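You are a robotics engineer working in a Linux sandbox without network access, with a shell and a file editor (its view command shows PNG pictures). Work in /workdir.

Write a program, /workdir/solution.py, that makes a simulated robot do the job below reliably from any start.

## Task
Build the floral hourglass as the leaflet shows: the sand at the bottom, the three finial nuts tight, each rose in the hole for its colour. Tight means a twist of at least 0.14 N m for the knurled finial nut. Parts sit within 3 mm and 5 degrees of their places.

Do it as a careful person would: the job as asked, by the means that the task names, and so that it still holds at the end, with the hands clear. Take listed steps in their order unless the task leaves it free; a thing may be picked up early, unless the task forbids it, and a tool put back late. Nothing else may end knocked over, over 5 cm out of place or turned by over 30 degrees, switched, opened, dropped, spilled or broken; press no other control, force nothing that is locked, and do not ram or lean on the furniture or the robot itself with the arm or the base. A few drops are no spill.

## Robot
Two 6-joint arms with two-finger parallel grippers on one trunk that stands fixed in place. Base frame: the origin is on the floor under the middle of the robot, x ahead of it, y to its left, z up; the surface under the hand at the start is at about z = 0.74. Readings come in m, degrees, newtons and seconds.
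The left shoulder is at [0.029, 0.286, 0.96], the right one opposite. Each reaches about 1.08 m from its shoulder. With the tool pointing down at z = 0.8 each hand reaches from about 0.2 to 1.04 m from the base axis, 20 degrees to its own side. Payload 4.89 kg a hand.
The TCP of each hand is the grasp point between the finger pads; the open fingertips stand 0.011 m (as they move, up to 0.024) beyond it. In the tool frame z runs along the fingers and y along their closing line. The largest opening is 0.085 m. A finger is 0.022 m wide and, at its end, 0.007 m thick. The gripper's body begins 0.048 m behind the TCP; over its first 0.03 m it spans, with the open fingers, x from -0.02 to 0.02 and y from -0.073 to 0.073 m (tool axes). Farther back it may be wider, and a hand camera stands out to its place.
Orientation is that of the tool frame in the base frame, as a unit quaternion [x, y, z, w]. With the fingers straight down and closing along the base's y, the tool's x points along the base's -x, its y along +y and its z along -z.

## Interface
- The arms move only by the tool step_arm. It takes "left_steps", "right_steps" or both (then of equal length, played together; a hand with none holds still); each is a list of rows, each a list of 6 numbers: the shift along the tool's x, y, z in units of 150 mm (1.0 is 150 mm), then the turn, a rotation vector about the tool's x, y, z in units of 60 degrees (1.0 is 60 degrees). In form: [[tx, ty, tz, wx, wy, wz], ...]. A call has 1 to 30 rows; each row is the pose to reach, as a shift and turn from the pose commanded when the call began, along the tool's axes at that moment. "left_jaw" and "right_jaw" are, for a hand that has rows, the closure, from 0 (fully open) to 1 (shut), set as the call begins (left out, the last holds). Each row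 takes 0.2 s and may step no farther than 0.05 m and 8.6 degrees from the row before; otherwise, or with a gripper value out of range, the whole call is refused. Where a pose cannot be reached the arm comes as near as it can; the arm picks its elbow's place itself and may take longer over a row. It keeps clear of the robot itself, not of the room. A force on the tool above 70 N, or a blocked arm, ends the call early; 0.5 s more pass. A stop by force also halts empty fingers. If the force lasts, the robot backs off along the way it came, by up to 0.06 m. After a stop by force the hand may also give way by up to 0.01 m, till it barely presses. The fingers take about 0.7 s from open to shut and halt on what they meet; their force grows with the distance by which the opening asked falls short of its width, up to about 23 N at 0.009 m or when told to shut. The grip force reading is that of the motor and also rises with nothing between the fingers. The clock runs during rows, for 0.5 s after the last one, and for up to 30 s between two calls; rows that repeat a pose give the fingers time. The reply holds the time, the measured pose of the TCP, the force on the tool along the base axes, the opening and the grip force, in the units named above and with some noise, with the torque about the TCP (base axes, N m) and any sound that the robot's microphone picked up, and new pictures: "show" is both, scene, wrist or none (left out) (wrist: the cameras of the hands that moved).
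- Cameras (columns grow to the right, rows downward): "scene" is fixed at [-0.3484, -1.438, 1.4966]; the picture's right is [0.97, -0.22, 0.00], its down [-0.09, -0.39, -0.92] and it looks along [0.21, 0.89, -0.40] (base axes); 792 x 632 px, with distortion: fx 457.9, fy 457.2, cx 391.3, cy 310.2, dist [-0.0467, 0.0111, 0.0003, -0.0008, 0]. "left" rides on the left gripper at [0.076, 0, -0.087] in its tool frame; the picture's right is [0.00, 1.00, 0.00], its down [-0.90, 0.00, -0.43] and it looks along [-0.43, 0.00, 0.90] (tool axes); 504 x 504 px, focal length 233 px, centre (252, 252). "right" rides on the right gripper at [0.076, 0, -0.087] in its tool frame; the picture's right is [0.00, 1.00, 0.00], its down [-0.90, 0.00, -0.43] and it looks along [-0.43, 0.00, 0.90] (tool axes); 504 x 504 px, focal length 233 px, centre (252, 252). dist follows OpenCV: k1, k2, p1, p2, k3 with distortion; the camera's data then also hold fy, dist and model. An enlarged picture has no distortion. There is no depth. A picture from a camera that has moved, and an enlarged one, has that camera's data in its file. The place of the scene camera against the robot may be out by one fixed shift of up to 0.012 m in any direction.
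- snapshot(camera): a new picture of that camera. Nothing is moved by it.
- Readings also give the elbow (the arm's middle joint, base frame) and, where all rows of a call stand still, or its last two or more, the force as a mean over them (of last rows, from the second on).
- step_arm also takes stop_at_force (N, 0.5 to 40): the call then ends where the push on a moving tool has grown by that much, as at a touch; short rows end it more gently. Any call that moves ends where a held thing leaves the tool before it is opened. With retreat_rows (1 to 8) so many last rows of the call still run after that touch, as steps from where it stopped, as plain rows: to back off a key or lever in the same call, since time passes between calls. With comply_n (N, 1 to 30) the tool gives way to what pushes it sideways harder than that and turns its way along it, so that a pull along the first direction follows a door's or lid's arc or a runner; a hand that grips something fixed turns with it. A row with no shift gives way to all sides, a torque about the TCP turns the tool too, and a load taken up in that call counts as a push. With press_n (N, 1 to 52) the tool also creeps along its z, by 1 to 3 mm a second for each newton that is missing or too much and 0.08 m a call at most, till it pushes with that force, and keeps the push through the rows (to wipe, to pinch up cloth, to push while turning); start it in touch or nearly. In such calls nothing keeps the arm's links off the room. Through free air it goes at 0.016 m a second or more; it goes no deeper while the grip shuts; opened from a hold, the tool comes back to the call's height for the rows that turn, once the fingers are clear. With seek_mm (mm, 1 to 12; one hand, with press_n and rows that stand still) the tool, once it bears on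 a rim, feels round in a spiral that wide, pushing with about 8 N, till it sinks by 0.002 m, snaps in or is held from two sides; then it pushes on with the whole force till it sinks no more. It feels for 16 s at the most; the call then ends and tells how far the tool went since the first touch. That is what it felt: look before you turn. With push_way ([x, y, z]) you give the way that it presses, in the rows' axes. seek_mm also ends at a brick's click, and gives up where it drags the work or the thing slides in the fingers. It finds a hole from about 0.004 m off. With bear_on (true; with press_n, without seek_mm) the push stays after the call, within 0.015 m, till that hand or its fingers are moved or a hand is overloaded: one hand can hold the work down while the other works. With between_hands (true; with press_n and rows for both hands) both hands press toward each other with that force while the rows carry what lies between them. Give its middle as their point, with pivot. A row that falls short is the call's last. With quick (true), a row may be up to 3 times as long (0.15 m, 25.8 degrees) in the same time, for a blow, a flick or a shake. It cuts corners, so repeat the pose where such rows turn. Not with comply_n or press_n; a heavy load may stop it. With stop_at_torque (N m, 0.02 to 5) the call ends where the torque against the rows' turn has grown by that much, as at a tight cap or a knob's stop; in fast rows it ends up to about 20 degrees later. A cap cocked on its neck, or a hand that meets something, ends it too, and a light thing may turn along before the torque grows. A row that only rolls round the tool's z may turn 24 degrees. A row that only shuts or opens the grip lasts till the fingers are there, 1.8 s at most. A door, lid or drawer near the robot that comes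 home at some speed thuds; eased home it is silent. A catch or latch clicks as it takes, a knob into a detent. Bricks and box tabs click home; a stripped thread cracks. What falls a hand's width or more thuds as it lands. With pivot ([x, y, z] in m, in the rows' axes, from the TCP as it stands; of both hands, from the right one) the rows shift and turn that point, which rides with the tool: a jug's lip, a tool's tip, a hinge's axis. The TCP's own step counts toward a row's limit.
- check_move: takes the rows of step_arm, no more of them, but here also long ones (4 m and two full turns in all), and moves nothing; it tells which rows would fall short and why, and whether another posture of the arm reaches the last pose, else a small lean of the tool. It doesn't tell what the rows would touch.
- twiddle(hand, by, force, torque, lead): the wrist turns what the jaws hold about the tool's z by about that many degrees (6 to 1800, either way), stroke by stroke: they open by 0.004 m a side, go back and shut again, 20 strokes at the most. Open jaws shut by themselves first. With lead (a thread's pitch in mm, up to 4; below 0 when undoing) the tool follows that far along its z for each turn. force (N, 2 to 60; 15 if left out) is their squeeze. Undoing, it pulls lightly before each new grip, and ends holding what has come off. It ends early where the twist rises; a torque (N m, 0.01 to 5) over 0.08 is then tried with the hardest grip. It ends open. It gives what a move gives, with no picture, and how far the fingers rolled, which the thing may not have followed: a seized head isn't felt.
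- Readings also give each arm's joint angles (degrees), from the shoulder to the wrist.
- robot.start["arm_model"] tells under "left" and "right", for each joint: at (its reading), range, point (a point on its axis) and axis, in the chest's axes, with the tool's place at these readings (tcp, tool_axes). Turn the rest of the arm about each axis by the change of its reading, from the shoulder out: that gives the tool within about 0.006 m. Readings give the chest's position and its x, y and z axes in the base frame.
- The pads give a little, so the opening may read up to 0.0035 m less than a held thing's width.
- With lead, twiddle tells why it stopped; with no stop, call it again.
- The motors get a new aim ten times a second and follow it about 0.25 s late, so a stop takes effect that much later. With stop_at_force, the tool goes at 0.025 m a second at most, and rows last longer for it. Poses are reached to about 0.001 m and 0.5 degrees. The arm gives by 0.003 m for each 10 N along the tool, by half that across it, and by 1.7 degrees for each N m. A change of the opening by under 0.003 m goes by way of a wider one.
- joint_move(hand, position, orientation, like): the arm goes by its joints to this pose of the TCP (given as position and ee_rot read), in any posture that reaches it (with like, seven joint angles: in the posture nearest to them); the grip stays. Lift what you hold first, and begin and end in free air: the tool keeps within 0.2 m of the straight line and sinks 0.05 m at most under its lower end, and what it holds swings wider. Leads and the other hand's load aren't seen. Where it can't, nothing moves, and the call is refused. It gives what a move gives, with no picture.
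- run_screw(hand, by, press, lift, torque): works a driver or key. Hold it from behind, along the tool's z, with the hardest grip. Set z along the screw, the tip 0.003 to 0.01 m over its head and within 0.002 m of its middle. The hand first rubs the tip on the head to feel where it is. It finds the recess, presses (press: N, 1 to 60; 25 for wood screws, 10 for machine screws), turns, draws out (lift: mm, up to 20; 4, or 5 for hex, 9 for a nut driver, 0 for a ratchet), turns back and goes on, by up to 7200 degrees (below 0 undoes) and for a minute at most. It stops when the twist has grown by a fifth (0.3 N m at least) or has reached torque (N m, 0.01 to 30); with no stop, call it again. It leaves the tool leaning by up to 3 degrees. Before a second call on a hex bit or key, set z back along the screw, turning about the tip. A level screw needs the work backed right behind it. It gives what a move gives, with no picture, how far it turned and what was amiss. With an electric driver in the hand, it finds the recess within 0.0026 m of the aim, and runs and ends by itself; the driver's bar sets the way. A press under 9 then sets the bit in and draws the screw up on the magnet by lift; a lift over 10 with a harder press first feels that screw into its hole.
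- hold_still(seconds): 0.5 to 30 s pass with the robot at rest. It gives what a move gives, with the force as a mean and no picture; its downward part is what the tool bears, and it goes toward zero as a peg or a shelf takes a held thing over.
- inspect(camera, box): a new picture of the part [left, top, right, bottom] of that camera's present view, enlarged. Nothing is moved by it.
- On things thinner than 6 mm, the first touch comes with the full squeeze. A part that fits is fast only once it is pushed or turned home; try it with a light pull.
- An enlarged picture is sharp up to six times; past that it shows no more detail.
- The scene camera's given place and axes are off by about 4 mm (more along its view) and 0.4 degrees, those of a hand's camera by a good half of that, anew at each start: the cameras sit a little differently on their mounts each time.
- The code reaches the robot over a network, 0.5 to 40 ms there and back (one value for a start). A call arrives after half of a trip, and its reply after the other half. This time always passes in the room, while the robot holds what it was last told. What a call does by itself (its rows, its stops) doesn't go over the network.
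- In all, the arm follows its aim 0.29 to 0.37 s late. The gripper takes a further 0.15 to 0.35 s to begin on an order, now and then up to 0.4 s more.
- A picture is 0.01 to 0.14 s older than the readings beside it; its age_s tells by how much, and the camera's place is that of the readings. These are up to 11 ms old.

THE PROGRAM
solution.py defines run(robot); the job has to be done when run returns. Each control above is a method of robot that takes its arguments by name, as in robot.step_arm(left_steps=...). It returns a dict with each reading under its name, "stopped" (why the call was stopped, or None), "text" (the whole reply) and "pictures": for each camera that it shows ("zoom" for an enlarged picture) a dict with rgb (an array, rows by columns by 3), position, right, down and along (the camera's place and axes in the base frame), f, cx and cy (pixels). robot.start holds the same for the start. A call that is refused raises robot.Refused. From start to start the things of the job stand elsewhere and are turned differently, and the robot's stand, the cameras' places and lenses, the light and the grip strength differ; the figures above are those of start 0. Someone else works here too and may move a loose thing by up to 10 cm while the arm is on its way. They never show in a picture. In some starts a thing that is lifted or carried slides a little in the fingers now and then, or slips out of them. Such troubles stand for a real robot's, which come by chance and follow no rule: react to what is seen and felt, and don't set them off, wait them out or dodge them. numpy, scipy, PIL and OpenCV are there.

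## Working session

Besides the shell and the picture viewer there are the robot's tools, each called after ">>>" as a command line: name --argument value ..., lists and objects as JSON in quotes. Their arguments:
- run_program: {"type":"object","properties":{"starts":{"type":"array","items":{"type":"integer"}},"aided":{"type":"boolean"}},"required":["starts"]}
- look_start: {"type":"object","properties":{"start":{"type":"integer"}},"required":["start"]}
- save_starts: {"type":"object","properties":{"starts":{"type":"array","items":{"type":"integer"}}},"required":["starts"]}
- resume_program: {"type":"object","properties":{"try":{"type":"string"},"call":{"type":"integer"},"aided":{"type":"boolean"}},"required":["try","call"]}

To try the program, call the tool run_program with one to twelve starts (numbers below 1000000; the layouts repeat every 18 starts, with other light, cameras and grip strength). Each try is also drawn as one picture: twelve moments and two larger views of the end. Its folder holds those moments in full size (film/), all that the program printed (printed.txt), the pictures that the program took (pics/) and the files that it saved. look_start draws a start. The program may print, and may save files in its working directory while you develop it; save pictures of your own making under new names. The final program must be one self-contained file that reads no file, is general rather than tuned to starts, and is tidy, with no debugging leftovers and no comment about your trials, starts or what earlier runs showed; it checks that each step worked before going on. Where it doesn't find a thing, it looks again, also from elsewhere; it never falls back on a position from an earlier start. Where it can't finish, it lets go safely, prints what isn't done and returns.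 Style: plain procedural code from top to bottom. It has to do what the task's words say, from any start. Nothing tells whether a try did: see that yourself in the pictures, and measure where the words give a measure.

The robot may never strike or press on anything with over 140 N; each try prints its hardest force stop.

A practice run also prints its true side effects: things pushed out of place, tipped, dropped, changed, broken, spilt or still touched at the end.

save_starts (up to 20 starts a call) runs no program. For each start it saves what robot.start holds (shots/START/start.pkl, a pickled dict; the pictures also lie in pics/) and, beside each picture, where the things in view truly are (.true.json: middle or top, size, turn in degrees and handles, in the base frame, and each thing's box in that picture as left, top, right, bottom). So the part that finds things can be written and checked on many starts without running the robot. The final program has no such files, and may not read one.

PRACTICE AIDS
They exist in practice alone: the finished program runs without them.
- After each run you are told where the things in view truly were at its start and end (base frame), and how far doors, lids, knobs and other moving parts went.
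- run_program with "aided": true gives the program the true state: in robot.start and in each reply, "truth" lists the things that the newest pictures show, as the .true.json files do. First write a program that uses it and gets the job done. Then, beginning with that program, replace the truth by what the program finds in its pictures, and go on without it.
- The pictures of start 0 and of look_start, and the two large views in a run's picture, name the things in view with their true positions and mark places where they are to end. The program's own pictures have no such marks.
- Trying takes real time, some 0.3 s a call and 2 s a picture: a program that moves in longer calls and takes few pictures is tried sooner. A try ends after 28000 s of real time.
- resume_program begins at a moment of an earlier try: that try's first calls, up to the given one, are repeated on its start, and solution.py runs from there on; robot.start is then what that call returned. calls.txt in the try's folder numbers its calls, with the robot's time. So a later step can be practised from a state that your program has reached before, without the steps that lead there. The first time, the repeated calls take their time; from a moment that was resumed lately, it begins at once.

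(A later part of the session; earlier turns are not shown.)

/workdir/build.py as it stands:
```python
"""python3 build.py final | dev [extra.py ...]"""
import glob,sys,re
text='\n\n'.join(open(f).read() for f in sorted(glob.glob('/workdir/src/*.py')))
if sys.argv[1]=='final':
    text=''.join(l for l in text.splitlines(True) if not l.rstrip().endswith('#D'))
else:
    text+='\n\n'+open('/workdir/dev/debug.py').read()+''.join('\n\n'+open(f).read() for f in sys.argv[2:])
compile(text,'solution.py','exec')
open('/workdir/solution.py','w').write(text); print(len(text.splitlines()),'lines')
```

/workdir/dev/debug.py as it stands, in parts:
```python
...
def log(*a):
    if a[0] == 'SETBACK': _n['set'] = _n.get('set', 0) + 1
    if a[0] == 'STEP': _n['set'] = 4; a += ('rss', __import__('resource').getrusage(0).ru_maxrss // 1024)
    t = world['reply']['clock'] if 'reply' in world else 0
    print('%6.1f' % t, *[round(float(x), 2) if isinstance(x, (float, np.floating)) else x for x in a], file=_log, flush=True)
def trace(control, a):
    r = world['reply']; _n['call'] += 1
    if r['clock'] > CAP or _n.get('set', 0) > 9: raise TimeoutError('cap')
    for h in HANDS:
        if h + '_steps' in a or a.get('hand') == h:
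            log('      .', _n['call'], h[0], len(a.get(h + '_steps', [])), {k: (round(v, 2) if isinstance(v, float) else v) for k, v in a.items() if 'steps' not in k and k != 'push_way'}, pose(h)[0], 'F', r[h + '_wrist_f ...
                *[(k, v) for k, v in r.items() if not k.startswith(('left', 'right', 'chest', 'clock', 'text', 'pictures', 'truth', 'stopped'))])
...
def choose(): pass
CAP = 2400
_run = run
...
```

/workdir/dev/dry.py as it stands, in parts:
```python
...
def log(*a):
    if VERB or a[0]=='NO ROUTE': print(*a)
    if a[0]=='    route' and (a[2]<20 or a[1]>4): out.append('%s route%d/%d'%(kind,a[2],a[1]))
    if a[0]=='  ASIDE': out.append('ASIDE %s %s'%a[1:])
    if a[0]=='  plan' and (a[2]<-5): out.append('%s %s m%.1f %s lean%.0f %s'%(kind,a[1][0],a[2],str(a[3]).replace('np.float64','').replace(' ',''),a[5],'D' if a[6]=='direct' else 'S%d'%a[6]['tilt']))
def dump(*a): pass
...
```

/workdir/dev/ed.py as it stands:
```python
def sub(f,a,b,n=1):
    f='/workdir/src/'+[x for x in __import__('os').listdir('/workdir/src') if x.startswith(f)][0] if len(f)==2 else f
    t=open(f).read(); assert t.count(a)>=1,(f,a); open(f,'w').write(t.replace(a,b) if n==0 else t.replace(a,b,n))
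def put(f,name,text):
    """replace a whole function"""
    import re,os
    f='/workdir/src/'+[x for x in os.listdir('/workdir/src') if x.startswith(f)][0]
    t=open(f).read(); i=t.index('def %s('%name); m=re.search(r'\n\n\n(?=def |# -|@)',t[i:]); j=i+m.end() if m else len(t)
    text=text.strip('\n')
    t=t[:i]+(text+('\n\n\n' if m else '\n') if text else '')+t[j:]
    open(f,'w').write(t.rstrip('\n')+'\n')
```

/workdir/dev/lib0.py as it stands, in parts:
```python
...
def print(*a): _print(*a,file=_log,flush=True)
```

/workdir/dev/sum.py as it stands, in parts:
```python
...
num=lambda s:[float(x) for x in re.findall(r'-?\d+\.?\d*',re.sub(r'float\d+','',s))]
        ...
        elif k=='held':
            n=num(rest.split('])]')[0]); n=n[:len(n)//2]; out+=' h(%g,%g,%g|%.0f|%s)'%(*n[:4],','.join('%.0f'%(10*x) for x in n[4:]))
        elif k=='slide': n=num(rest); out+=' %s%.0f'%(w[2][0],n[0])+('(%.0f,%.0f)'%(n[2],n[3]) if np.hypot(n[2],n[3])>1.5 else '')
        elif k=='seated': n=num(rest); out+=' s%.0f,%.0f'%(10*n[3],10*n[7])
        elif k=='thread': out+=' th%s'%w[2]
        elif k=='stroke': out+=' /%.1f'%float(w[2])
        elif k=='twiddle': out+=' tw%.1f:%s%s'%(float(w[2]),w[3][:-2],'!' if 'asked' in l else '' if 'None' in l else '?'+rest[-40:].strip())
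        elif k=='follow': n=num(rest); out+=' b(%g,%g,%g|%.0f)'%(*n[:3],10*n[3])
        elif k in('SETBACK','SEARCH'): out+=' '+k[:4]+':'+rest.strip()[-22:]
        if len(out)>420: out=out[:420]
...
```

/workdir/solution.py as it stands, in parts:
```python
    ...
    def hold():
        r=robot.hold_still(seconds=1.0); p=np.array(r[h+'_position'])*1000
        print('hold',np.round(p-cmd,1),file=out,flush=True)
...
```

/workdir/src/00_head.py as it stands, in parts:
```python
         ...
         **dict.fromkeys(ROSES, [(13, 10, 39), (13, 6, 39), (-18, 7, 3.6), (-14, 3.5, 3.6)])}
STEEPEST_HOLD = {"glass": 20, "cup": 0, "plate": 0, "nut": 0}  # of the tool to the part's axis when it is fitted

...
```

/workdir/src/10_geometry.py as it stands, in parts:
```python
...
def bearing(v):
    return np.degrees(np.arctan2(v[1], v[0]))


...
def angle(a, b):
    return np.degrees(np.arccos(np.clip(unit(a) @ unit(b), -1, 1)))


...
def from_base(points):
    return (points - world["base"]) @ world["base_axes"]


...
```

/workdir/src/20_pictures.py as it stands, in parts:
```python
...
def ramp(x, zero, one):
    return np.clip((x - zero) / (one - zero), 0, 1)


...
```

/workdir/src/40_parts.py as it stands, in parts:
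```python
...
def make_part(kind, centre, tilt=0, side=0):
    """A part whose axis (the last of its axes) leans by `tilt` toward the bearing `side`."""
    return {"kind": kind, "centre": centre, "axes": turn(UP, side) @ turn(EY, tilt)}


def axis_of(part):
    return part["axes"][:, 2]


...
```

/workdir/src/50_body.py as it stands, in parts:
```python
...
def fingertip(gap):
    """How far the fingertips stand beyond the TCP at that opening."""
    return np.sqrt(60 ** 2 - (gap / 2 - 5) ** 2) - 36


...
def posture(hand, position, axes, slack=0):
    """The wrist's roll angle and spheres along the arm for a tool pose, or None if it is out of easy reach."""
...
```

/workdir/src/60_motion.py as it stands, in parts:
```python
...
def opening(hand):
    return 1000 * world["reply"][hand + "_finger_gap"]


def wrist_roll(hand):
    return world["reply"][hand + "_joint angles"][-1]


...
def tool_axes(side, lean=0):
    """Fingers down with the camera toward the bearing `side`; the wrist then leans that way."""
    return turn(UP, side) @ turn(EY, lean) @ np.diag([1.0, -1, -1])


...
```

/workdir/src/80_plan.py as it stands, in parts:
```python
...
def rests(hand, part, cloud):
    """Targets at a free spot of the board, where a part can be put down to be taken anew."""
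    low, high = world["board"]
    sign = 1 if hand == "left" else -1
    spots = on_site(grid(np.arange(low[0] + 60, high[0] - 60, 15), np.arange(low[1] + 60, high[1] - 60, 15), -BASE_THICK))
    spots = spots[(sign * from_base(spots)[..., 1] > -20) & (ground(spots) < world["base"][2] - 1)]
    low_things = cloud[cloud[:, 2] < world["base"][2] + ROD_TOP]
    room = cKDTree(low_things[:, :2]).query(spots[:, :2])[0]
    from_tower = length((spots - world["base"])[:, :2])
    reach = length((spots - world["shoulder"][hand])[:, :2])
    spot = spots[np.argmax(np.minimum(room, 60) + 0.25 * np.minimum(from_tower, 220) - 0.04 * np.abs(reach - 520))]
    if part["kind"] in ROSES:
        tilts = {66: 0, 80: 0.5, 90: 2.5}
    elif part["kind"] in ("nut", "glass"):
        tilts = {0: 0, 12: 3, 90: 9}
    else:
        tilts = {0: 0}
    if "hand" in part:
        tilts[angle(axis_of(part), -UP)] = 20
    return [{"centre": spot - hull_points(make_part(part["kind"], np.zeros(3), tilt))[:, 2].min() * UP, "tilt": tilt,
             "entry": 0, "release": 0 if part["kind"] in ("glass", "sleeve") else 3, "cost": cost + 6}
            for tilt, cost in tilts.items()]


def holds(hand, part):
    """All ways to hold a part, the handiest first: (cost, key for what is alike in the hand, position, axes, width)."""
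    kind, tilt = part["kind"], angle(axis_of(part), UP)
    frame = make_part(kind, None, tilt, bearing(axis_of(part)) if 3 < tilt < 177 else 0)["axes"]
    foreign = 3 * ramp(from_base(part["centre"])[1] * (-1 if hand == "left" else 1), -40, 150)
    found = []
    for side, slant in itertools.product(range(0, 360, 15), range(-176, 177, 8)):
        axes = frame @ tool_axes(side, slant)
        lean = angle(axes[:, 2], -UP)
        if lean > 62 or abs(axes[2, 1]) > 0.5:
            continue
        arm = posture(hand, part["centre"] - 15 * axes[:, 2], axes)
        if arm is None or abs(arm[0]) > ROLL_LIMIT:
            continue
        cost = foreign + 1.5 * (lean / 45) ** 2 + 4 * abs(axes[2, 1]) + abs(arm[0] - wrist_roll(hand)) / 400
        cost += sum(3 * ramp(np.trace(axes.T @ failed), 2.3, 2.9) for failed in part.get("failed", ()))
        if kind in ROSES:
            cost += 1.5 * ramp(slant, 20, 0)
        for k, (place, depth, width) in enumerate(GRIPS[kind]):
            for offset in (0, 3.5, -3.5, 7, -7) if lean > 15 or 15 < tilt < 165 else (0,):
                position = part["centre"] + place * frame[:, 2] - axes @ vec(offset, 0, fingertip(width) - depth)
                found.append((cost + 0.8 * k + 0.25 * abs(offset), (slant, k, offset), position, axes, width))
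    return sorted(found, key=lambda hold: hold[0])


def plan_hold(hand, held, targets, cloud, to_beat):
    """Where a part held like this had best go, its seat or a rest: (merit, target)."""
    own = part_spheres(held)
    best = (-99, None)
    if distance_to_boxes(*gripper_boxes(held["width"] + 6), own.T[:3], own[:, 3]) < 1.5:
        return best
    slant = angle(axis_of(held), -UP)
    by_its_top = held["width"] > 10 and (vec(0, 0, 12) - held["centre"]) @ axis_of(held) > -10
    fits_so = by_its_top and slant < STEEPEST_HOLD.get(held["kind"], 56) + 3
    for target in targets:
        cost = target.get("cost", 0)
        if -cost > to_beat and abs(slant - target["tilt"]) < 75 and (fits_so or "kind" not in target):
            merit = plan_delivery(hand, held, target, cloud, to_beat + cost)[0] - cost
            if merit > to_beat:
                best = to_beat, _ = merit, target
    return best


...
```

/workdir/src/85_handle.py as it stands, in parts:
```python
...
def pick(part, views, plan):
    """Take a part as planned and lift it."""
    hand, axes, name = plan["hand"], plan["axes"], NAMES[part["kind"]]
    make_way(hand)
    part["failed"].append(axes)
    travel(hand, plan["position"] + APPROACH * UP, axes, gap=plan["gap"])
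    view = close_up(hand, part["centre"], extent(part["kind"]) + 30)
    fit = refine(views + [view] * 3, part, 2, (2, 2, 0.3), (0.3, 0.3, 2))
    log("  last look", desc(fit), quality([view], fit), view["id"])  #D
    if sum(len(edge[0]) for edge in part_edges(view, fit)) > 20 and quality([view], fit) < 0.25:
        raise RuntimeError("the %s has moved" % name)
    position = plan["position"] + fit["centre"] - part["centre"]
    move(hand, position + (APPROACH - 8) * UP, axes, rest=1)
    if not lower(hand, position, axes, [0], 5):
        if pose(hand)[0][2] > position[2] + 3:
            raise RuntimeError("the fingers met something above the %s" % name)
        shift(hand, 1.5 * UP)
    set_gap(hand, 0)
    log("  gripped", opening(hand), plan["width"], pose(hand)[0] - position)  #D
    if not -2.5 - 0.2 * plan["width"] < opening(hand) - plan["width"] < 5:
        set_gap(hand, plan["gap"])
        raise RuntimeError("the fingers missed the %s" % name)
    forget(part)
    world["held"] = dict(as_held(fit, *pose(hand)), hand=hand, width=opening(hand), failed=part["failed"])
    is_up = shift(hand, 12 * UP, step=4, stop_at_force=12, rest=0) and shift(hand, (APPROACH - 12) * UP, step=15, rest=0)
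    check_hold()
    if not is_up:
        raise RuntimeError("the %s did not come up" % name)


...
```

View /workdir/m.png

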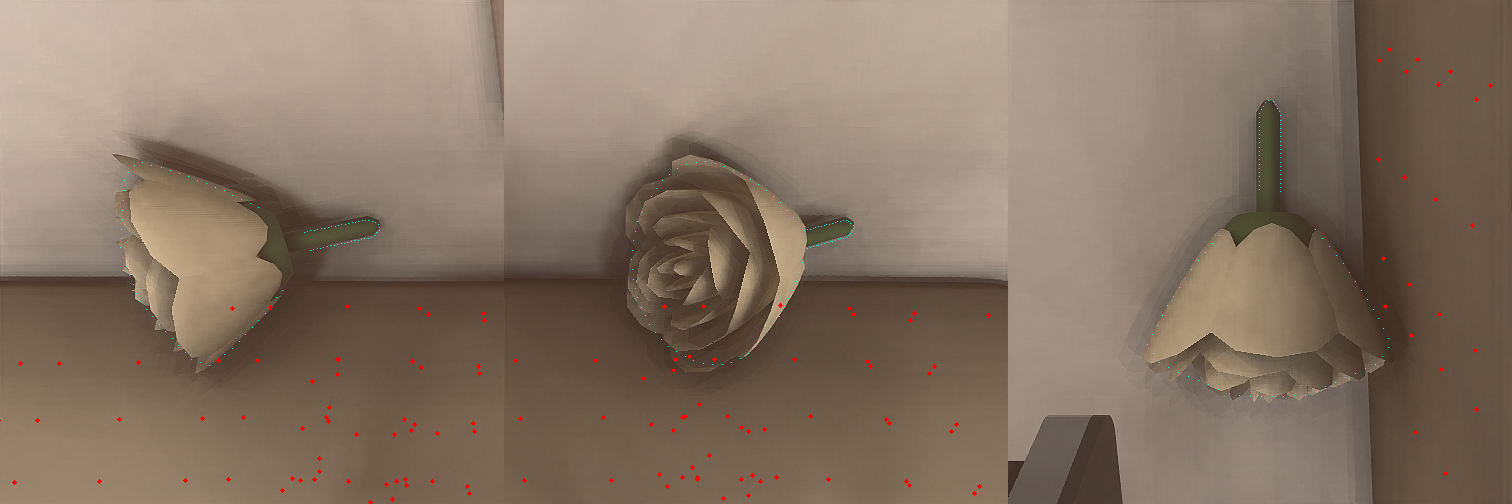

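```bash
cd /workdir && cat > /tmp/e6.py <<'E'
exec(open('/workdir/dev/ed.py').read())
sub('00','STEEPEST_HOLD =','LENGTHWISE_GRIPS = {"sleeve": [(0, 4, 45)], **dict.fromkeys(ROSES, [(10, 4.5, 32)])}  # to get it out of a tight place\nSTEEPEST_HOLD =')
put('80','holds','''
def holds(hand, part):
    """All ways to hold a part, the handiest first: (cost, key for what is alike in the hand, position, axes, width)."""
    kind, tilt = part["kind"], angle(axis_of(part), UP)
    frame = make_part(kind, None, tilt, bearing(axis_of(part)) if 3 < tilt < 177 else 0)["axes"]
    foreign = 3 * ramp(from_base(part["centre"])[1] * (-1 if hand == "left" else 1), -40, 150)
    ways = [(1.5 * ramp(slant, 20, 0) * (kind in ROSES), slant, frame @ tool_axes(side, slant), GRIPS[kind])
            for side in range(0, 360, 15) for slant in range(-176, 177, 8)]
    if 50 < tilt < 100:
        ways += [(5, (side, lean), tool_axes(bearing(axis_of(part)) + side, lean), LENGTHWISE_GRIPS.get(kind, ()))
                 for side in (90, -90) for lean in range(-48, 49, 8)]
    found = []
    for cost, key, axes, grips in ways:
        lean = angle(axes[:, 2], -UP)
        if lean > 62 or abs(axes[2, 1]) > 0.5:
            continue
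        arm = posture(hand, part["centre"] - 15 * axes[:, 2], axes)
        if arm is None or abs(arm[0]) > ROLL_LIMIT:
            continue
        cost += foreign + 1.5 * (lean / 45) ** 2 + 4 * abs(axes[2, 1]) + abs(arm[0] - wrist_roll(hand)) / 400
        cost += sum(3 * ramp(np.trace(axes.T @ failed), 2.3, 2.9) for failed in part.get("failed", ()))
        for k, (place, depth, width) in enumerate(grips):
            for offset in (0, 3.5, -3.5, 7, -7) if lean > 15 or 15 < tilt < 165 else (0,):
                position = part["centre"] + place * frame[:, 2] - axes @ vec(offset, 0, fingertip(width) - depth)
                found.append((cost + 0.8 * k + 0.25 * abs(offset), (key, k, offset), position, axes, width))
    return sorted(found, key=lambda hold: hold[0])
''')
sub('80','''    fits_so = by_its_top and slant <''','''    fits_so = by_its_top and abs(axis_of(held)[1]) < 0.5 and slant <''')
sub('80','''    else:
        tilts = {0: 0}
''','''    else:
        tilts = {0: 0, 90: 9} if part["kind"] == "sleeve" else {0: 0}
''')
sub('85','''    if not -2.5 - 0.2 * plan["width"] < opening(hand) - plan["width"] < 5:''','''    if not 0.75 * plan["width"] - 1.5 < opening(hand) < 1.15 * plan["width"] + 4:''')
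E
python3 /tmp/e6.py; export OMP_NUM_THREADS=1 OPENBLAS_NUM_THREADS=1; (python3 dev/dry.py 0 3 > /tmp/o1 2>&1 & python3 dev/dry.py 6 > /tmp/o2 2>&1; wait; cat /tmp/o1 /tmp/o2); cat > dev/x_part.py <<'E'
def choose():
    for k, s in enumerate(world["seats"]): s["skip"] = k not in (2, 5, 16, 17)
E
python3 build.py dev dev/x_part.py
```

```text
== 0 cpu 26 travel 338 glass l m-8.3 ((64,0,0),9.5,0.0,-8.1) lean5 S0; cream r m-12.9 ((64,3,-7),3.5,4.5,-6.4) lean0 S66; cream r m-14.0 ((80,3,-7),2.9,4.2,-6.5) lean5 S80; orange r m-13.3 ((144,2,0),12.0,2.6,-10.8) lean36 S90
== 3 cpu 17 travel 321 pink l m-12.5 (((90,16),0,0),5.6,5.9,-6.0) lean16 S66
== 6 cpu 22 travel 309 sleeve l m-11.4 ((32,2,-7),2.5,5.9,-1.5) lean59 D; pink r m-6.2 ((40,1,0),3.6,2.7,-1.6) lean27 D; cream r m-13.3 (((-90,24),0,-3.5),4.0,6.3,-6.0) lean24 S66; cream r m-6.2 ((56,1,7),5.1,3.9,-1.6) lean15 D
1923 lines
```

```bash
cd /workdir && sed -i 's/(2, 5, 16, 17)/(2, 5, 15, 16, 17, 18)/' dev/x_part.py && python3 build.py dev dev/x_part.py && python3 - <<'E'
t=open('/workdir/dev/sum.py').read()
t=t.replace("""+('(%.0f,%.0f)'%(n[2],n[3]) if np.hypot(n[2],n[3])>1.5 else '')""","""
        elif k=='push': n=num(rest); out+=('(%.0f,%.0f)'%(n[0],n[1]) if np.hypot(n[0],n[1])>1.5 else '')""")
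t=t.replace("""out+=' %s%.0f'%(w[2][0],n[0])""","""out+=' .' if w[2]=='True' else ' F%.0f'%n[0]""")
t=t.replace("""out+=' h(%g,%g,%g|%.0f|%s)'%(*n[:4],','.join('%.0f'%(10*x) for x in n[4:]))""","""out+=' h'+('(%.0f,%.0f,%.0f|%.0f)'%tuple(n[:4]) if max(map(abs,n[:3]))>2 or n[3]>6 else '')+''.join('%d'%min(9,10*x) for x in n[4:])""")
t=t.replace("""out+=' b(%g,%g,%g|%.0f)'%(*n[:3],10*n[3])""","""out+=' b%d'%(10*n[3])+('(%g,%g,%.1f)'%tuple(n[:3]) if np.hypot(n[0],n[1])+abs(n[2])*1.8>0.7 else '')""")
t=t.replace("('SETBACK','SEARCH')","('SETBACK','SEARCH','ASIDE','GIVEUP','NO','Traceback')").replace("' s%.0f,%.0f'%(10*n[3],10*n[7])","' s%d%d'%(10*n[3],10*n[7])").replace("' /%.1f'","'/%.0f'")
open('/workdir/dev/sum.py','w').write(t)
E
```

```text
1923 lines
```

>>> run_program --starts '[6,3]'

```text
start 6: the program ran to its end; ended at 374 s after 265 calls; force stops 0; side effects: none; picture: runs/015_start6/film.png
truly, at the start (base frame, m): sand glass middle [0.759, 0.161, 0.801], turned -13.0 degrees; brass top cup middle [0.733, -0.25, 0.764], turned -90.0 degrees; fluted pillar sleeve middle [0.78, 0.099, 0.771], turned -157.0 degrees; fluted pillar sleeve middle [0.827, 0.162, 0.762], turned 88.0 degrees; large pearl bead middle [0.774, -0.088, 0.757], turned -19.0 degrees; fluted pillar sleeve middle [0.677, 0.18, 0.771], turned -126.0 degrees; fluted pillar sleeve middle [0.819, 0.018, 0.762], turned -110.0 degrees; large pearl bead middle [0.585, 0.2, 0.757], turned -120.0 degrees; fluted pillar sleeve middle [0.473, 0.322, 0.746], turned 89.0 degrees; fluted pillar sleeve middle [0.716, 0.389, 0.762], turned 158.0 degrees; large pearl bead middle [0.484, 0.101, 0.748], turned 85.0 degrees; marble top plate middle [0.718, 0.265, 0.775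], turned -90.0 degrees; pink silk rose head middle [0.578, -0.486, 0.751], turned 145.0 degrees; cream silk rose head middle [0.571, -0.414, 0.76], turned -61.0 degrees; pink silk rose head middle [0.776, -0.352, 0.76], turned 56.0 degrees; cream silk rose head middle [0.811, -0.512, 0.751], turned -124.0 degrees
truly, at the end (base frame, m): sand glass middle [0.759, 0.161, 0.801], turned -13.0 degrees; brass top cup middle [0.733, -0.25, 0.764], turned -90.0 degrees; fluted pillar sleeve middle [0.78, 0.099, 0.771], turned -157.0 degrees; fluted pillar sleeve middle [0.827, 0.162, 0.762], turned 88.0 degrees; large pearl bead middle [0.774, -0.088, 0.757], turned -19.0 degrees; fluted pillar sleeve middle [0.723, -0.05, 0.795], turned -154.0 degrees; fluted pillar sleeve middle [0.819, 0.018, 0.762], turned -110.0 degrees; large pearl bead middle [0.722, -0.05, 0.826], turned -138.0 degrees; fluted pillar sleeve middle [0.473, 0.322, 0.746], turned 89.0 degrees; fluted pillar sleeve middle [0.716, 0.389, 0.762], turned 158.0 degrees; large pearl bead middle [0.484, 0.101, 0.748], turned 85.0 degrees; marble top plate middle [0.718, 0.265, 0.775], turned -90.0 degrees; pink silk rose head middle [0.696, 0.056, 0.777], turned -13.0 degrees; cream silk rose head middle [0.696, -0.156, 0.777], turned 93.0 degrees; pink silk rose head middle [0.648, -0.136, 0.777], turned -60.0 degrees; cream silk rose head middle [0.647, 0.035, 0.777], turned -28.0 degrees
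Not fitted: glass, cup, sleeve, sleeve, bead, bead, sleeve, sleeve, sleeve, plate, nut, nut, nut, orange rose

start 3: the program ran to its end; ended at 382 s after 254 calls; force stops 0; side effects: none; picture: runs/015_start3/film.png
truly, at the start (base frame, m): sand glass middle [0.58, 0.147, 0.801], turned -172.0 degrees; brass top cup middle [0.533, -0.25, 0.764], turned -90.0 degrees; fluted pillar sleeve middle [0.318, 0.159, 0.771], turned 107.0 degrees; fluted pillar sleeve middle [0.332, 0.225, 0.771], turned 25.0 degrees; large pearl bead middle [0.581, 0.057, 0.757], turned -151.0 degrees; fluted pillar sleeve middle [0.285, 0.302, 0.762], turned 60.0 degrees; fluted pillar sleeve middle [0.36, 0.353, 0.771], turned 160.0 degrees; large pearl bead middle [0.279, -0.13, 0.748], turned -75.0 degrees; fluted pillar sleeve middle [0.439, 0.442, 0.762], turned 158.0 degrees; fluted pillar sleeve middle [0.368, -0.009, 0.771], turned -114.0 degrees; large pearl bead middle [0.329, -0.291, 0.757], turned -3.0 degrees; marble top plate middle [0.518, 0.265, 0.775], turned -90.0 degrees; pink silk rose head middle [0.379, -0.049, 0.76], turned -178.0 degrees; cream silk rose head middle [0.404, -0.275, 0.761], turned -73.0 degrees; pink silk rose head middle [0.573, -0.332, 0.76], turned 91.0 degrees; cream silk rose head middle [0.506, -0.512, 0.752], turned 15.0 degrees
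truly, at the end (base frame, m): sand glass middle [0.58, 0.147, 0.801], turned -172.0 degrees; brass top cup middle [0.533, -0.25, 0.764], turned -90.0 degrees; fluted pillar sleeve middle [0.318, 0.159, 0.771], turned 107.0 degrees; fluted pillar sleeve middle [0.332, 0.225, 0.771], turned 25.0 degrees; large pearl bead middle [0.581, 0.057, 0.757], turned -151.0 degrees; fluted pillar sleeve middle [0.285, 0.302, 0.762], turned 60.0 degrees; fluted pillar sleeve middle [0.36, 0.353, 0.771], turned 160.0 degrees; large pearl bead middle [0.279, -0.13, 0.748], turned -75.0 degrees; fluted pillar sleeve middle [0.522, -0.049, 0.795], turned 96.0 degrees; fluted pillar sleeve middle [0.368, -0.009, 0.771], turned -114.0 degrees; large pearl bead middle [0.522, -0.05, 0.826], turned 37.0 degrees; marble top plate middle [0.518, 0.265, 0.775], turned -90.0 degrees; pink silk rose head middle [0.496, 0.055, 0.777], turned 79.0 degrees; cream silk rose head middle [0.448, 0.035, 0.777], turned 107.0 degrees; pink silk rose head middle [0.448, -0.135, 0.777], turned 92.0 degrees; cream silk rose head middle [0.496, -0.155, 0.777], turned 24.0 degrees
Not fitted: glass, cup, sleeve, sleeve, bead, bead, sleeve, sleeve, sleeve, plate, nut, nut, nut, orange rose
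```

```bash
cd /workdir; python3 dev/sum.py 015_start6 015_start3; grep -h "calibrated" runs/015*/log.txt | cut -c1-60; grep -h STEP runs/015_start6/log.txt | tail -1; cat runs/015_start6/printed.txt | cut -c1-300
```

```text
== 015_start6
  53 sleev [t0 .90 l-0] h887 b9 . . s68 
 115 bead [t0 .91 l-1] h757 b9 F76 h(3,1,-1|2)888 b9 . . s77 
 163 pink [t64 .83 r-5] h988 b9 . F-0 s88 
 215 cream [t65 .85 r-14S] [t65 .89 r-3] h577 b9 . F0 s78 
 285 cream [t65 .76 r-6] h(-1,-0,4|6)897 b9 . F0 s76 
 331 pink [t65 .81 r-3] h967 b9 . F0 s88 F1@238 end  374.2       e [-1. 
== 015_start3
  54 sleev [t0 .87 l-0] h786 b9 . F112(-0,-3) . s78 
 119 bead [t0 .93 r-1] h808 b9 . . s86 
 157 pink [t64 .87 l-12S] [t65 .89 l-3] h965 b8(-0.3,-0.6,0.1) . F0 s87 
 245 cream [t62 .80 r-4] h(-2,1,1|2)166 b9(-0,0.8,-0.1) . F-0 s87 
 288 cream [t64 .72 r-3] h897 b9 . F-0 s78 
 333 pink [t65 .77 r-4] h897 b9 . F-0 s88 F2@236 end  381.7       e [ 1.1
  53.6 calibrated 0.96 [478.4 -50.  772.9] -0.05 [array([ 1.
  53.0 calibrated 0.97 [677.9 -50.1 772.6] 0.05 [array([-0.6
 330.7 STEP pink [ 648.  -135.1  776.9] rss 371
Not fitted: glass, cup, sleeve, sleeve, bead, bead, sleeve, sleeve, sleeve, plate, nut, nut, nut, orange rose
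```

```bash
cd /workdir && grep " held" runs/015_start6/log.txt | sed -n 2,3p | sed 's/np.float64//g; s/array//g' | cut -c1-200; python3 - <<'E'
import re,numpy as np
for r in ('015_start6','015_start3'):
    E=[];prev=''
    for l in open(f'/workdir/runs/{r}/log.txt'):
        w=l.split()
        if w[1]=='e' and 'stopped' not in prev: E.append([float(x) for x in l[l.index('[')+1:l.index(']')].split()])
        prev=l
    E=np.array(E); print(len(E),E.mean(0).round(2),E.std(0).round(2),np.abs(E).max(0))
E
sed -i 's/^CAP = 2400/CAP = 2200/' dev/debug.py; python3 build.py dev
```

```text
 136.3   held [(([ 0.1,  1.4, -0.1]), (2.1), [0.7, 0.56, 0.78]), (([-0.1,  0.8, -0. ]), (1.7), [0.7, 0.45, 0.72])] [50, 51, 52]
 150.4   held [(([ 2.6,  0.7, -1.4]), (2.3), [0.83, 0.81, 0.81]), (([ 1.2,  0.4, -0.1]), (7.1), [0.69, 0.63, 0.65])] [55, 56, 57]
157 [ 0.14  0.12 -0.06] [0.89 0.96 0.94] [2.6 3.5 3.2]
152 [-0.04  0.11  0.14] [1.01 0.75 0.87] [3.6 2.8 2.7]
1919 lines
```

>>> run_program --starts '[10,8,2,12,14,15,16,17]'

```text
start 10: the program ran to its end; ended at 1696 s after 1104 calls; force stops 0; side effects: none; picture: runs/016_start10/film.png
truly, at the start (base frame, m): sand glass middle [0.579, 0.134, 0.801], turned 81.0 degrees; brass top cup middle [0.533, -0.25, 0.764], turned -90.0 degrees; fluted pillar sleeve middle [0.426, 0.181, 0.771], turned -164.0 degrees; fluted pillar sleeve middle [0.461, 0.383, 0.746], turned -1.0 degrees; large pearl bead middle [0.267, -0.207, 0.748], turned 77.0 degrees; fluted pillar sleeve middle [0.309, -0.043, 0.771], turned -77.0 degrees; large pearl bead middle [0.496, 0.132, 0.757], turned -124.0 degrees; fluted pillar sleeve middle [0.64, 0.157, 0.762], turned 69.0 degrees; marble top plate middle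 [0.518, 0.265, 0.775], turned -90.0 degrees; pink silk rose head middle [0.585, -0.279, 0.773], turned 37.0 degrees; cream silk rose head middle [0.355, -0.28, 0.76], turned -53.0 degrees; pink silk rose head middle [0.405, -0.296, 0.76], turned -140.0 degrees; cream silk rose head middle [0.339, -0.454, 0.757], turned 26.0 degrees; orange silk rose head middle [0.582, -0.438, 0.76], turned 105.0 degrees; knurled finial nut middle [0.267, -0.145, 0.751], turned 25.0 degrees; knurled finial nut middle [0.333, -0.162, 0.76], turned 105.0 degrees
truly, at the end (base frame, m): sand glass middle [0.478, -0.051, 0.825], turned -9.0 degrees; fluted pillar sleeve middle [0.457, -0.012, 0.795], turned 151.0 degrees; fluted pillar sleeve middle [0.457, -0.089, 0.857], turned -113.0 degrees; large pearl bead middle [0.457, -0.089, 0.826], turned -26.0 degrees; fluted pillar sleeve middle [0.456, -0.013, 0.857], turned -46.0 degrees; fluted pillar sleeve middle [0.522, -0.051, 0.857], turned -48.0 degrees; large pearl bead middle [0.522, -0.051, 0.826], turned -102.0 degrees; fluted pillar sleeve middle [0.523, -0.051, 0.795], turned 51.0 degrees; fluted pillar sleeve middle [0.456, -0.089, 0.795], turned 131.0 degrees; large pearl bead middle [0.457, -0.012, 0.826], turned 97.0 degrees; marble top plate middle [0.478, -0.052, 0.894], turned 150.0 degrees; pink silk rose head middle [0.448, -0.136, 0.777], turned 61.0 degrees; cream silk rose head middle [0.497, -0.156, 0.777], turned 30.0 degrees; pink silk rose head middle [0.496, 0.054, 0.777], turned -102.0 degrees; cream silk rose head middle [0.448, 0.033, 0.777], turned -104.0 degrees; orange silk rose head middle [0.479, -0.051, 0.912], turned -167.0 degrees
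Trying again: there is no room to put the sleeve as it is held
Trying again: the pink rose does not go in
Trying again: the pink rose does not go in
The hourglass is built.

start 8: the program ran to its end; ended at 1108 s after 716 calls; force stops 0; side effects: hg finial0 is still touched; picture: runs/016_start8/film.png
truly, at the start (base frame, m): sand glass middle [0.543, 0.129, 0.801], turned 2.0 degrees; brass top cup middle [0.633, -0.25, 0.764], turned -90.0 degrees; fluted pillar sleeve middle [0.464, -0.003, 0.771], turned 32.0 degrees; fluted pillar sleeve middle [0.717, 0.182, 0.762], turned -46.0 degrees; large pearl bead middle [0.411, 0.122, 0.757], turned -157.0 degrees; fluted pillar sleeve middle [0.519, 0.271, 0.771], turned 2.0 degrees; fluted pillar sleeve middle [0.461, 0.299, 0.771], turned 81.0 degrees; large pearl bead middle [0.389, 0.378, 0.748], turned 38.0 degrees; fluted pillar sleeve middle [0.724, 0.228, 0.746], turned -103.0 degrees; fluted pillar sleeve middle [0.374, 0.102, 0.762], turned 35.0 degrees; large pearl bead middle [0.493, 0.195, 0.757], turned 156.0 degrees; marble top plate middle [0.618, 0.265, 0.775], turned -90.0 degrees; pink silk rose head middle [0.451, -0.101, 0.774], turned -162.0 degrees; cream silk rose head middle [0.719, -0.408, 0.756], turned 109.0 degrees; pink silk rose head middle [0.492, -0.297, 0.761], turned 105.0 degrees; cream silk rose head middle [0.388, -0.415, 0.751], turned 79.0 degrees
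truly, at the end (base frame, m): sand glass middle [0.577, -0.049, 0.825], turned -13.0 degrees; fluted pillar sleeve middle [0.622, -0.05, 0.795], turned 131.0 degrees; fluted pillar sleeve middle [0.556, -0.088, 0.795], turned 51.0 degrees; large pearl bead middle [0.556, -0.012, 0.826], turned 16.0 degrees; fluted pillar sleeve middle [0.556, -0.012, 0.857], turned 121.0 degrees; fluted pillar sleeve middle [0.622, -0.05, 0.857], turned 68.0 degrees; large pearl bead middle [0.556, -0.088, 0.826], turned -7.0 degrees; fluted pillar sleeve middle [0.556, -0.089, 0.857], turned -52.0 degrees; fluted pillar sleeve middle [0.556, -0.012, 0.795], turned -173.0 degrees; large pearl bead middle [0.622, -0.05, 0.826], turned 149.0 degrees; marble top plate middle [0.579, -0.05, 0.894], turned 150.0 degrees; pink silk rose head middle [0.451, -0.101, 0.773], turned -162.0 degrees; cream silk rose head middle [0.718, -0.408, 0.756], turned 109.0 degrees; pink silk rose head middle [0.493, -0.298, 0.761], turned 106.0 degrees; cream silk rose head middle [0.388, -0.415, 0.751], turned 79.0 degrees; orange silk rose head middle [0.528, -0.422, 0.773], turned 3.0 degrees
Trying again: the fingers missed the nut
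Trying again: the nut is not where it was
Trying again: no clear way for the left arm
Trying again: no clear way for the left arm
Trying again: no clear way for the left arm
Trying again: no clear way for the left arm
Trying again: no clear way for the left arm
Trying again: no clear way for the left arm
Trying again: no clear way for the left arm
Trying again: no clear way for the left arm
Trying again: no clear way for the left arm
Trying again: no clear way for the left arm
Trying again: no clear way for the left arm
Giving up: the nut could not be fitted
The hands are not parked: no clear way for the left arm
Not fitted: nut, pink rose, cream rose, cream rose, pink rose, orange rose

start 2: the program ran to its end; ended at 1436 s after 893 calls; force stops 0; side effects: none; picture: runs/016_start2/film.png
truly, at the start (base frame, m): sand glass middle [0.851, 0.033, 0.794], turned -155.0 degrees; brass top cup middle [0.733, -0.25, 0.764], turned -90.0 degrees; fluted pillar sleeve middle [0.7, 0.382, 0.762], turned -149.0 degrees; fluted pillar sleeve middle [0.643, 0.122, 0.771], turned -110.0 degrees; large pearl bead middle [0.462, 0.237, 0.748], turned -27.0 degrees; fluted pillar sleeve middle [0.539, 0.011, 0.771], turned -77.0 degrees; fluted pillar sleeve middle [0.626, 0.386, 0.762], turned -20.0 degrees; large pearl bead middle [0.485, 0.322, 0.748], turned 65.0 degrees; fluted pillar sleeve middle [0.483, 0.192, 0.762], turned 60.0 degrees; fluted pillar sleeve middle [0.712, 0.156, 0.771], turned -134.0 degrees; large pearl bead middle [0.547, -0.034, 0.757], turned 151.0 degrees; marble top plate middle [0.718, 0.265, 0.775], turned -90.0 degrees; pink silk rose head middle [0.742, -0.346, 0.76], turned -35.0 degrees; cream silk rose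 head middle [0.489, -0.087, 0.751], turned -102.0 degrees; pink silk rose head middle [0.465, -0.342, 0.75], turned -40.0 degrees; cream silk rose head middle [0.642, -0.471, 0.756], turned -134.0 degrees
truly, at the end (base frame, m): sand glass middle [0.678, -0.051, 0.825], turned -161.0 degrees; fluted pillar sleeve middle [0.722, -0.05, 0.857], turned 137.0 degrees; fluted pillar sleeve middle [0.656, -0.012, 0.795], turned 157.0 degrees; large pearl bead middle [0.657, -0.012, 0.826], turned -59.0 degrees; fluted pillar sleeve middle [0.657, -0.088, 0.857], turned -143.0 degrees; fluted pillar sleeve middle [0.656, -0.089, 0.795], turned -12.0 degrees; large pearl bead middle [0.656, -0.089, 0.826], turned 132.0 degrees; fluted pillar sleeve middle [0.656, -0.012, 0.857], turned 14.0 degrees; fluted pillar sleeve middle [0.722, -0.05, 0.795], turned -123.0 degrees; large pearl bead middle [0.722, -0.05, 0.826], turned -136.0 degrees; marble top plate middle [0.679, -0.05, 0.894], turned -90.0 degrees; pink silk rose head middle [0.648, -0.135, 0.777], turned -60.0 degrees; cream silk rose head middle [0.696, -0.156, 0.777], turned -105.0 degrees; pink silk rose head middle [0.696, 0.056, 0.777], turned 133.0 degrees; cream silk rose head middle [0.647, 0.035, 0.777], turned -89.0 degrees; orange silk rose head middle [0.678, -0.05, 0.912], turned -149.0 degrees
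The hourglass is built.

start 12: the program ran to its end; ended at 1069 s after 698 calls; force stops 0; side effects: none; picture: runs/016_start12/film.png
truly, at the start (base frame, m): sand glass middle [0.708, 0.157, 0.801], turned -167.0 degrees; brass top cup middle [0.733, -0.25, 0.764], turned -90.0 degrees; fluted pillar sleeve middle [0.602, 0.403, 0.762], turned 164.0 degrees; fluted pillar sleeve middle [0.603, 0.126, 0.771], turned 30.0 degrees; large pearl bead middle [0.789, 0.147, 0.757], turned -103.0 degrees; fluted pillar sleeve middle [0.469, 0.289, 0.762], turned 87.0 degrees; fluted pillar sleeve middle [0.52, -0.04, 0.771], turned 49.0 degrees; large pearl bead middle [0.483, 0.214, 0.748], turned 99.0 degrees; fluted pillar sleeve middle [0.673, 0.377, 0.762], turned -154.0 degrees; fluted pillar sleeve middle [0.641, 0.145, 0.771], turned 147.0 degrees; large pearl bead middle [0.599, 0.314, 0.757], turned -169.0 degrees; marble top plate middle [0.718, 0.265, 0.775], turned -90.0 degrees; pink silk rose head middle [0.532, -0.21, 0.76], turned -19.0 degrees; cream silk rose head middle [0.779, -0.392, 0.76], turned 117.0 degrees; pink silk rose head middle [0.691, -0.387, 0.76], turned 71.0 degrees; cream silk rose head middle [0.82, -0.135, 0.751], turned -162.0 degrees
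truly, at the end (base frame, m): sand glass middle [0.678, -0.05, 0.825], turned -78.0 degrees; fluted pillar sleeve middle [0.722, -0.05, 0.795], turned 88.0 degrees; fluted pillar sleeve middle [0.656, -0.012, 0.795], turned -15.0 degrees; large pearl bead middle [0.656, -0.012, 0.826], turned -144.0 degrees; fluted pillar sleeve middle [0.721, -0.05, 0.857], turned 67.0 degrees; fluted pillar sleeve middle [0.656, -0.012, 0.857], turned -129.0 degrees; large pearl bead middle [0.655, -0.088, 0.826], turned -29.0 degrees; fluted pillar sleeve middle [0.656, -0.088, 0.857], turned 11.0 degrees; fluted pillar sleeve middle [0.655, -0.088, 0.795], turned 22.0 degrees; large pearl bead middle [0.721, -0.05, 0.826], turned 2.0 degrees; marble top plate middle [0.678, -0.05, 0.894], turned -90.0 degrees; pink silk rose head middle [0.532, -0.21, 0.76], turned -19.0 degrees; cream silk rose head middle [0.779, -0.392, 0.76], turned 117.0 degrees; pink silk rose head middle [0.691, -0.387, 0.76], turned 71.0 degrees; cream silk rose head middle [0.82, -0.135, 0.751], turned -162.0 degrees; orange silk rose head middle [0.619, -0.472, 0.751], turned 125.0 degrees
Trying again: the nut slipped out
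Giving up: no loose nut is to be found
Not fitted: nut, pink rose, cream rose, cream rose, pink rose, orange rose

start 14: the program ran to its end; ended at 1229 s after 773 calls; force stops 0; side effects: none; picture: runs/016_start14/film.png
truly, at the start (base frame, m): sand glass middle [0.733, 0.15, 0.801], turned -90.0 degrees; brass top cup middle [0.733, -0.25, 0.764], turned -90.0 degrees; fluted pillar sleeve middle [0.59, 0.036, 0.771], turned 136.0 degrees; fluted pillar sleeve middle [0.618, 0.378, 0.762], turned 1.0 degrees; large pearl bead middle [0.824, 0.063, 0.748], turned -57.0 degrees; fluted pillar sleeve middle [0.576, 0.348, 0.771], turned 22.0 degrees; fluted pillar sleeve middle [0.529, 0.308, 0.771], turned 81.0 degrees; large pearl bead middle [0.474, 0.311, 0.748], turned 131.0 degrees; fluted pillar sleeve middle [0.486, 0.22, 0.762], turned 77.0 degrees; fluted pillar sleeve middle [0.513, 0.277, 0.771], turned -10.0 degrees; large pearl bead middle [0.595, 0.217, 0.757], turned -84.0 degrees; marble top plate middle [0.718, 0.265, 0.775], turned -90.0 degrees; pink silk rose head middle [0.782, -0.152, 0.76], turned -2.0 degrees; cream silk rose head middle [0.649, -0.296, 0.76], turned 146.0 degrees; pink silk rose head middle [0.592, -0.456, 0.757], turned 30.0 degrees; cream silk rose head middle [0.811, -0.385, 0.751], turned -87.0 degrees
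truly, at the end (base frame, m): sand glass middle [0.678, -0.049, 0.825], turned -60.0 degrees; fluted pillar sleeve middle [0.722, -0.05, 0.795], turned 179.0 degrees; fluted pillar sleeve middle [0.656, -0.012, 0.795], turned -106.0 degrees; large pearl bead middle [0.722, -0.05, 0.826], turned -38.0 degrees; fluted pillar sleeve middle [0.656, -0.088, 0.857], turned 71.0 degrees; fluted pillar sleeve middle [0.656, -0.088, 0.795], turned 120.0 degrees; large pearl bead middle [0.656, -0.088, 0.826], turned 165.0 degrees; fluted pillar sleeve middle [0.721, -0.05, 0.857], turned 91.0 degrees; fluted pillar sleeve middle [0.656, -0.012, 0.857], turned -71.0 degrees; large pearl bead middle [0.656, -0.012, 0.826], turned -134.0 degrees; marble top plate middle [0.678, -0.05, 0.894], turned -90.0 degrees; pink silk rose head middle [0.695, 0.056, 0.777], turned 107.0 degrees; cream silk rose head middle [0.648, 0.035, 0.777], turned -30.0 degrees; pink silk rose head middle [0.648, -0.134, 0.777], turned -74.0 degrees; cream silk rose head middle [0.696, -0.155, 0.777], turned 29.0 degrees; orange silk rose head middle [0.677, -0.049, 0.912], turned 179.0 degrees
The hourglass is built.

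start 15: the program ran to its end; ended at 1331 s after 814 calls; force stops 0; side effects: none; picture: runs/016_start15/film.png
truly, at the start (base frame, m): sand glass middle [0.783, 0.154, 0.801], turned -23.0 degrees; brass top cup middle [0.733, -0.25, 0.764], turned -90.0 degrees; fluted pillar sleeve middle [0.468, 0.251, 0.762], turned -1.0 degrees; fluted pillar sleeve middle [0.469, 0.11, 0.762], turned 123.0 degrees; large pearl bead middle [0.466, -0.087, 0.748], turned 143.0 degrees; fluted pillar sleeve middle [0.596, 0.12, 0.771], turned -54.0 degrees; fluted pillar sleeve middle [0.525, 0.259, 0.771], turned 76.0 degrees; large pearl bead middle [0.474, 0.17, 0.748], turned -23.0 degrees; fluted pillar sleeve middle [0.678, 0.356, 0.771], turned -80.0 degrees; fluted pillar sleeve middle [0.607, 0.419, 0.762], turned 59.0 degrees; large pearl bead middle [0.712, 0.137, 0.757], turned 16.0 degrees; marble top plate middle [0.718, 0.265, 0.775], turned -90.0 degrees; pink silk rose head middle [0.663, -0.495, 0.751], turned -107.0 degrees; cream silk rose head middle [0.626, -0.436, 0.773], turned -39.0 degrees; pink silk rose head middle [0.811, -0.199, 0.751], turned -54.0 degrees; cream silk rose head middle [0.808, -0.387, 0.752], turned -135.0 degrees
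truly, at the end (base frame, m): sand glass middle [0.679, -0.051, 0.825], turned 7.0 degrees; fluted pillar sleeve middle [0.656, -0.088, 0.795], turned -160.0 degrees; fluted pillar sleeve middle [0.722, -0.05, 0.857], turned 154.0 degrees; large pearl bead middle [0.656, -0.012, 0.826], turned -16.0 degrees; fluted pillar sleeve middle [0.657, -0.011, 0.795], turned -77.0 degrees; fluted pillar sleeve middle [0.656, -0.012, 0.857], turned 14.0 degrees; large pearl bead middle [0.656, -0.088, 0.826], turned -123.0 degrees; fluted pillar sleeve middle [0.656, -0.088, 0.857], turned -96.0 degrees; fluted pillar sleeve middle [0.722, -0.049, 0.795], turned 86.0 degrees; large pearl bead middle [0.722, -0.05, 0.826], turned 41.0 degrees; marble top plate middle [0.678, -0.05, 0.894], turned -90.0 degrees; pink silk rose head middle [0.696, 0.055, 0.777], turned -90.0 degrees; cream silk rose head middle [0.696, -0.155, 0.777], turned -32.0 degrees; pink silk rose head middle [0.647, -0.135, 0.777], turned -135.0 degrees; cream silk rose head middle [0.649, 0.035, 0.777], turned -62.0 degrees; orange silk rose head middle [0.679, -0.051, 0.912], turned 139.0 degrees
The hourglass is built.

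start 16: the program ran to its end; ended at 1439 s after 938 calls; force stops 0; side effects: none; picture: runs/016_start16/film.png
truly, at the start (base frame, m): sand glass middle [0.663, 0.154, 0.801], turned 162.0 degrees; brass top cup middle [0.733, -0.25, 0.764], turned -90.0 degrees; fluted pillar sleeve middle [0.826, 0.24, 0.762], turned -160.0 degrees; fluted pillar sleeve middle [0.685, 0.388, 0.762], turned -50.0 degrees; large pearl bead middle [0.468, 0.231, 0.748], turned -54.0 degrees; fluted pillar sleeve middle [0.568, 0.352, 0.771], turned -2.0 degrees; fluted pillar sleeve middle [0.472, 0.335, 0.762], turned 141.0 degrees; large pearl bead middle [0.81, -0.14, 0.748], turned -175.0 degrees; fluted pillar sleeve middle [0.557, -0.09, 0.771], turned 52.0 degrees; fluted pillar sleeve middle [0.821, 0.179, 0.746], turned -91.0 degrees; large pearl bead middle [0.614, 0.248, 0.757], turned -101.0 degrees; marble top plate middle [0.718, 0.265, 0.775], turned -90.0 degrees; pink silk rose head middle [0.488, -0.403, 0.751], turned -150.0 degrees; cream silk rose head middle [0.71, -0.369, 0.76], turned -152.0 degrees; pink silk rose head middle [0.63, -0.322, 0.76], turned -79.0 degrees; cream silk rose head middle [0.743, -0.504, 0.751], turned -5.0 degrees
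truly, at the end (base frame, m): sand glass middle [0.678, -0.051, 0.825], turned 133.0 degrees; fluted pillar sleeve middle [0.657, -0.088, 0.795], turned -85.0 degrees; fluted pillar sleeve middle [0.656, -0.012, 0.795], turned -147.0 degrees; large pearl bead middle [0.723, -0.05, 0.826], turned -53.0 degrees; fluted pillar sleeve middle [0.656, -0.012, 0.857], turned 95.0 degrees; fluted pillar sleeve middle [0.722, -0.05, 0.857], turned 141.0 degrees; large pearl bead middle [0.656, -0.088, 0.826], turned 54.0 degrees; fluted pillar sleeve middle [0.722, -0.05, 0.795], turned 70.0 degrees; fluted pillar sleeve middle [0.656, -0.088, 0.857], turned -153.0 degrees; large pearl bead middle [0.656, -0.012, 0.826], turned -99.0 degrees; marble top plate middle [0.679, -0.05, 0.894], turned -90.0 degrees; pink silk rose head middle [0.649, -0.134, 0.777], turned 120.0 degrees; cream silk rose head middle [0.696, -0.155, 0.777], turned -107.0 degrees; pink silk rose head middle [0.696, 0.055, 0.777], turned -163.0 degrees; cream silk rose head middle [0.648, 0.035, 0.777], turned 15.0 degrees; orange silk rose head middle [0.678, -0.05, 0.912], turned 87.0 degrees
The hourglass is built.

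start 17: the program ran to its end; ended at 1789 s after 1276 calls; force stops 0; side effects: none; picture: runs/016_start17/film.png
truly, at the start (base frame, m): sand glass middle [0.737, 0.137, 0.801], turned -144.0 degrees; brass top cup middle [0.683, -0.25, 0.764], turned -90.0 degrees; fluted pillar sleeve middle [0.531, 0.323, 0.771], turned 33.0 degrees; fluted pillar sleeve middle [0.422, 0.087, 0.746], turned -94.0 degrees; large pearl bead middle [0.49, -0.019, 0.757], turned -166.0 degrees; fluted pillar sleeve middle [0.479, 0.221, 0.771], turned 110.0 degrees; fluted pillar sleeve middle [0.431, 0.311, 0.762], turned -155.0 degrees; large pearl bead middle [0.492, 0.387, 0.748], turned 115.0 degrees; fluted pillar sleeve middle [0.53, 0.214, 0.771], turned 9.0 degrees; fluted pillar sleeve middle [0.596, 0.184, 0.771], turned 5.0 degrees; large pearl bead middle [0.535, -0.142, 0.757], turned -70.0 degrees; marble top plate middle [0.668, 0.265, 0.775], turned -90.0 degrees; pink silk rose head middle [0.605, -0.499, 0.752], turned 5.0 degrees; cream silk rose head middle [0.462, -0.394, 0.759], turned -96.0 degrees; pink silk rose head middle [0.423, -0.099, 0.751], turned -2.0 degrees; cream silk rose head middle [0.757, -0.385, 0.756], turned -93.0 degrees
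truly, at the end (base frame, m): sand glass middle [0.627, -0.05, 0.825], turned -174.0 degrees; fluted pillar sleeve middle [0.671, -0.05, 0.795], turned 0.0 degrees; fluted pillar sleeve middle [0.605, -0.087, 0.857], turned -36.0 degrees; large pearl bead middle [0.671, -0.049, 0.826], turned -112.0 degrees; fluted pillar sleeve middle [0.671, -0.049, 0.857], turned -67.0 degrees; fluted pillar sleeve middle [0.605, -0.012, 0.857], turned 131.0 degrees; large pearl bead middle [0.605, -0.088, 0.826], turned 90.0 degrees; fluted pillar sleeve middle [0.605, -0.012, 0.795], turned -45.0 degrees; fluted pillar sleeve middle [0.605, -0.088, 0.795], turned 83.0 degrees; large pearl bead middle [0.606, -0.012, 0.826], turned -135.0 degrees; marble top plate middle [0.628, -0.049, 0.894], turned -90.0 degrees; pink silk rose head middle [0.605, -0.499, 0.752], turned 5.0 degrees; cream silk rose head middle [0.461, -0.394, 0.759], turned -98.0 degrees; pink silk rose head middle [0.423, -0.099, 0.751], turned -2.0 degrees; cream silk rose head middle [0.757, -0.384, 0.756], turned -93.0 degrees; orange silk rose head middle [0.713, -0.122, 0.773], turned 101.0 degrees
Trying again: the nut slipped out
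Trying again: the nut does not go in
Trying again: the nut does not go in
Trying again: the nut does not go in
Trying again: the nut does not go in
Trying again: the nut is not where it was
ed = call("step_arm", **options)["stopped"]
              ~~~~^^^^^^^^^^^^^^^^^^^^^^^
  File "solution.py", line 988, in call
    trace(control, arguments)  #D
    ~~~~~^^^^^^^^^^^^^^^^^^^^
  File "solution.py", line 1894, in trace
    if r['clock'] > CAP or _n.get('set', 0) > 9: raise TimeoutError('cap')
                                                 ^^^^^^^^^^^^^^^^^^^^^^^^^
TimeoutError: cap
```

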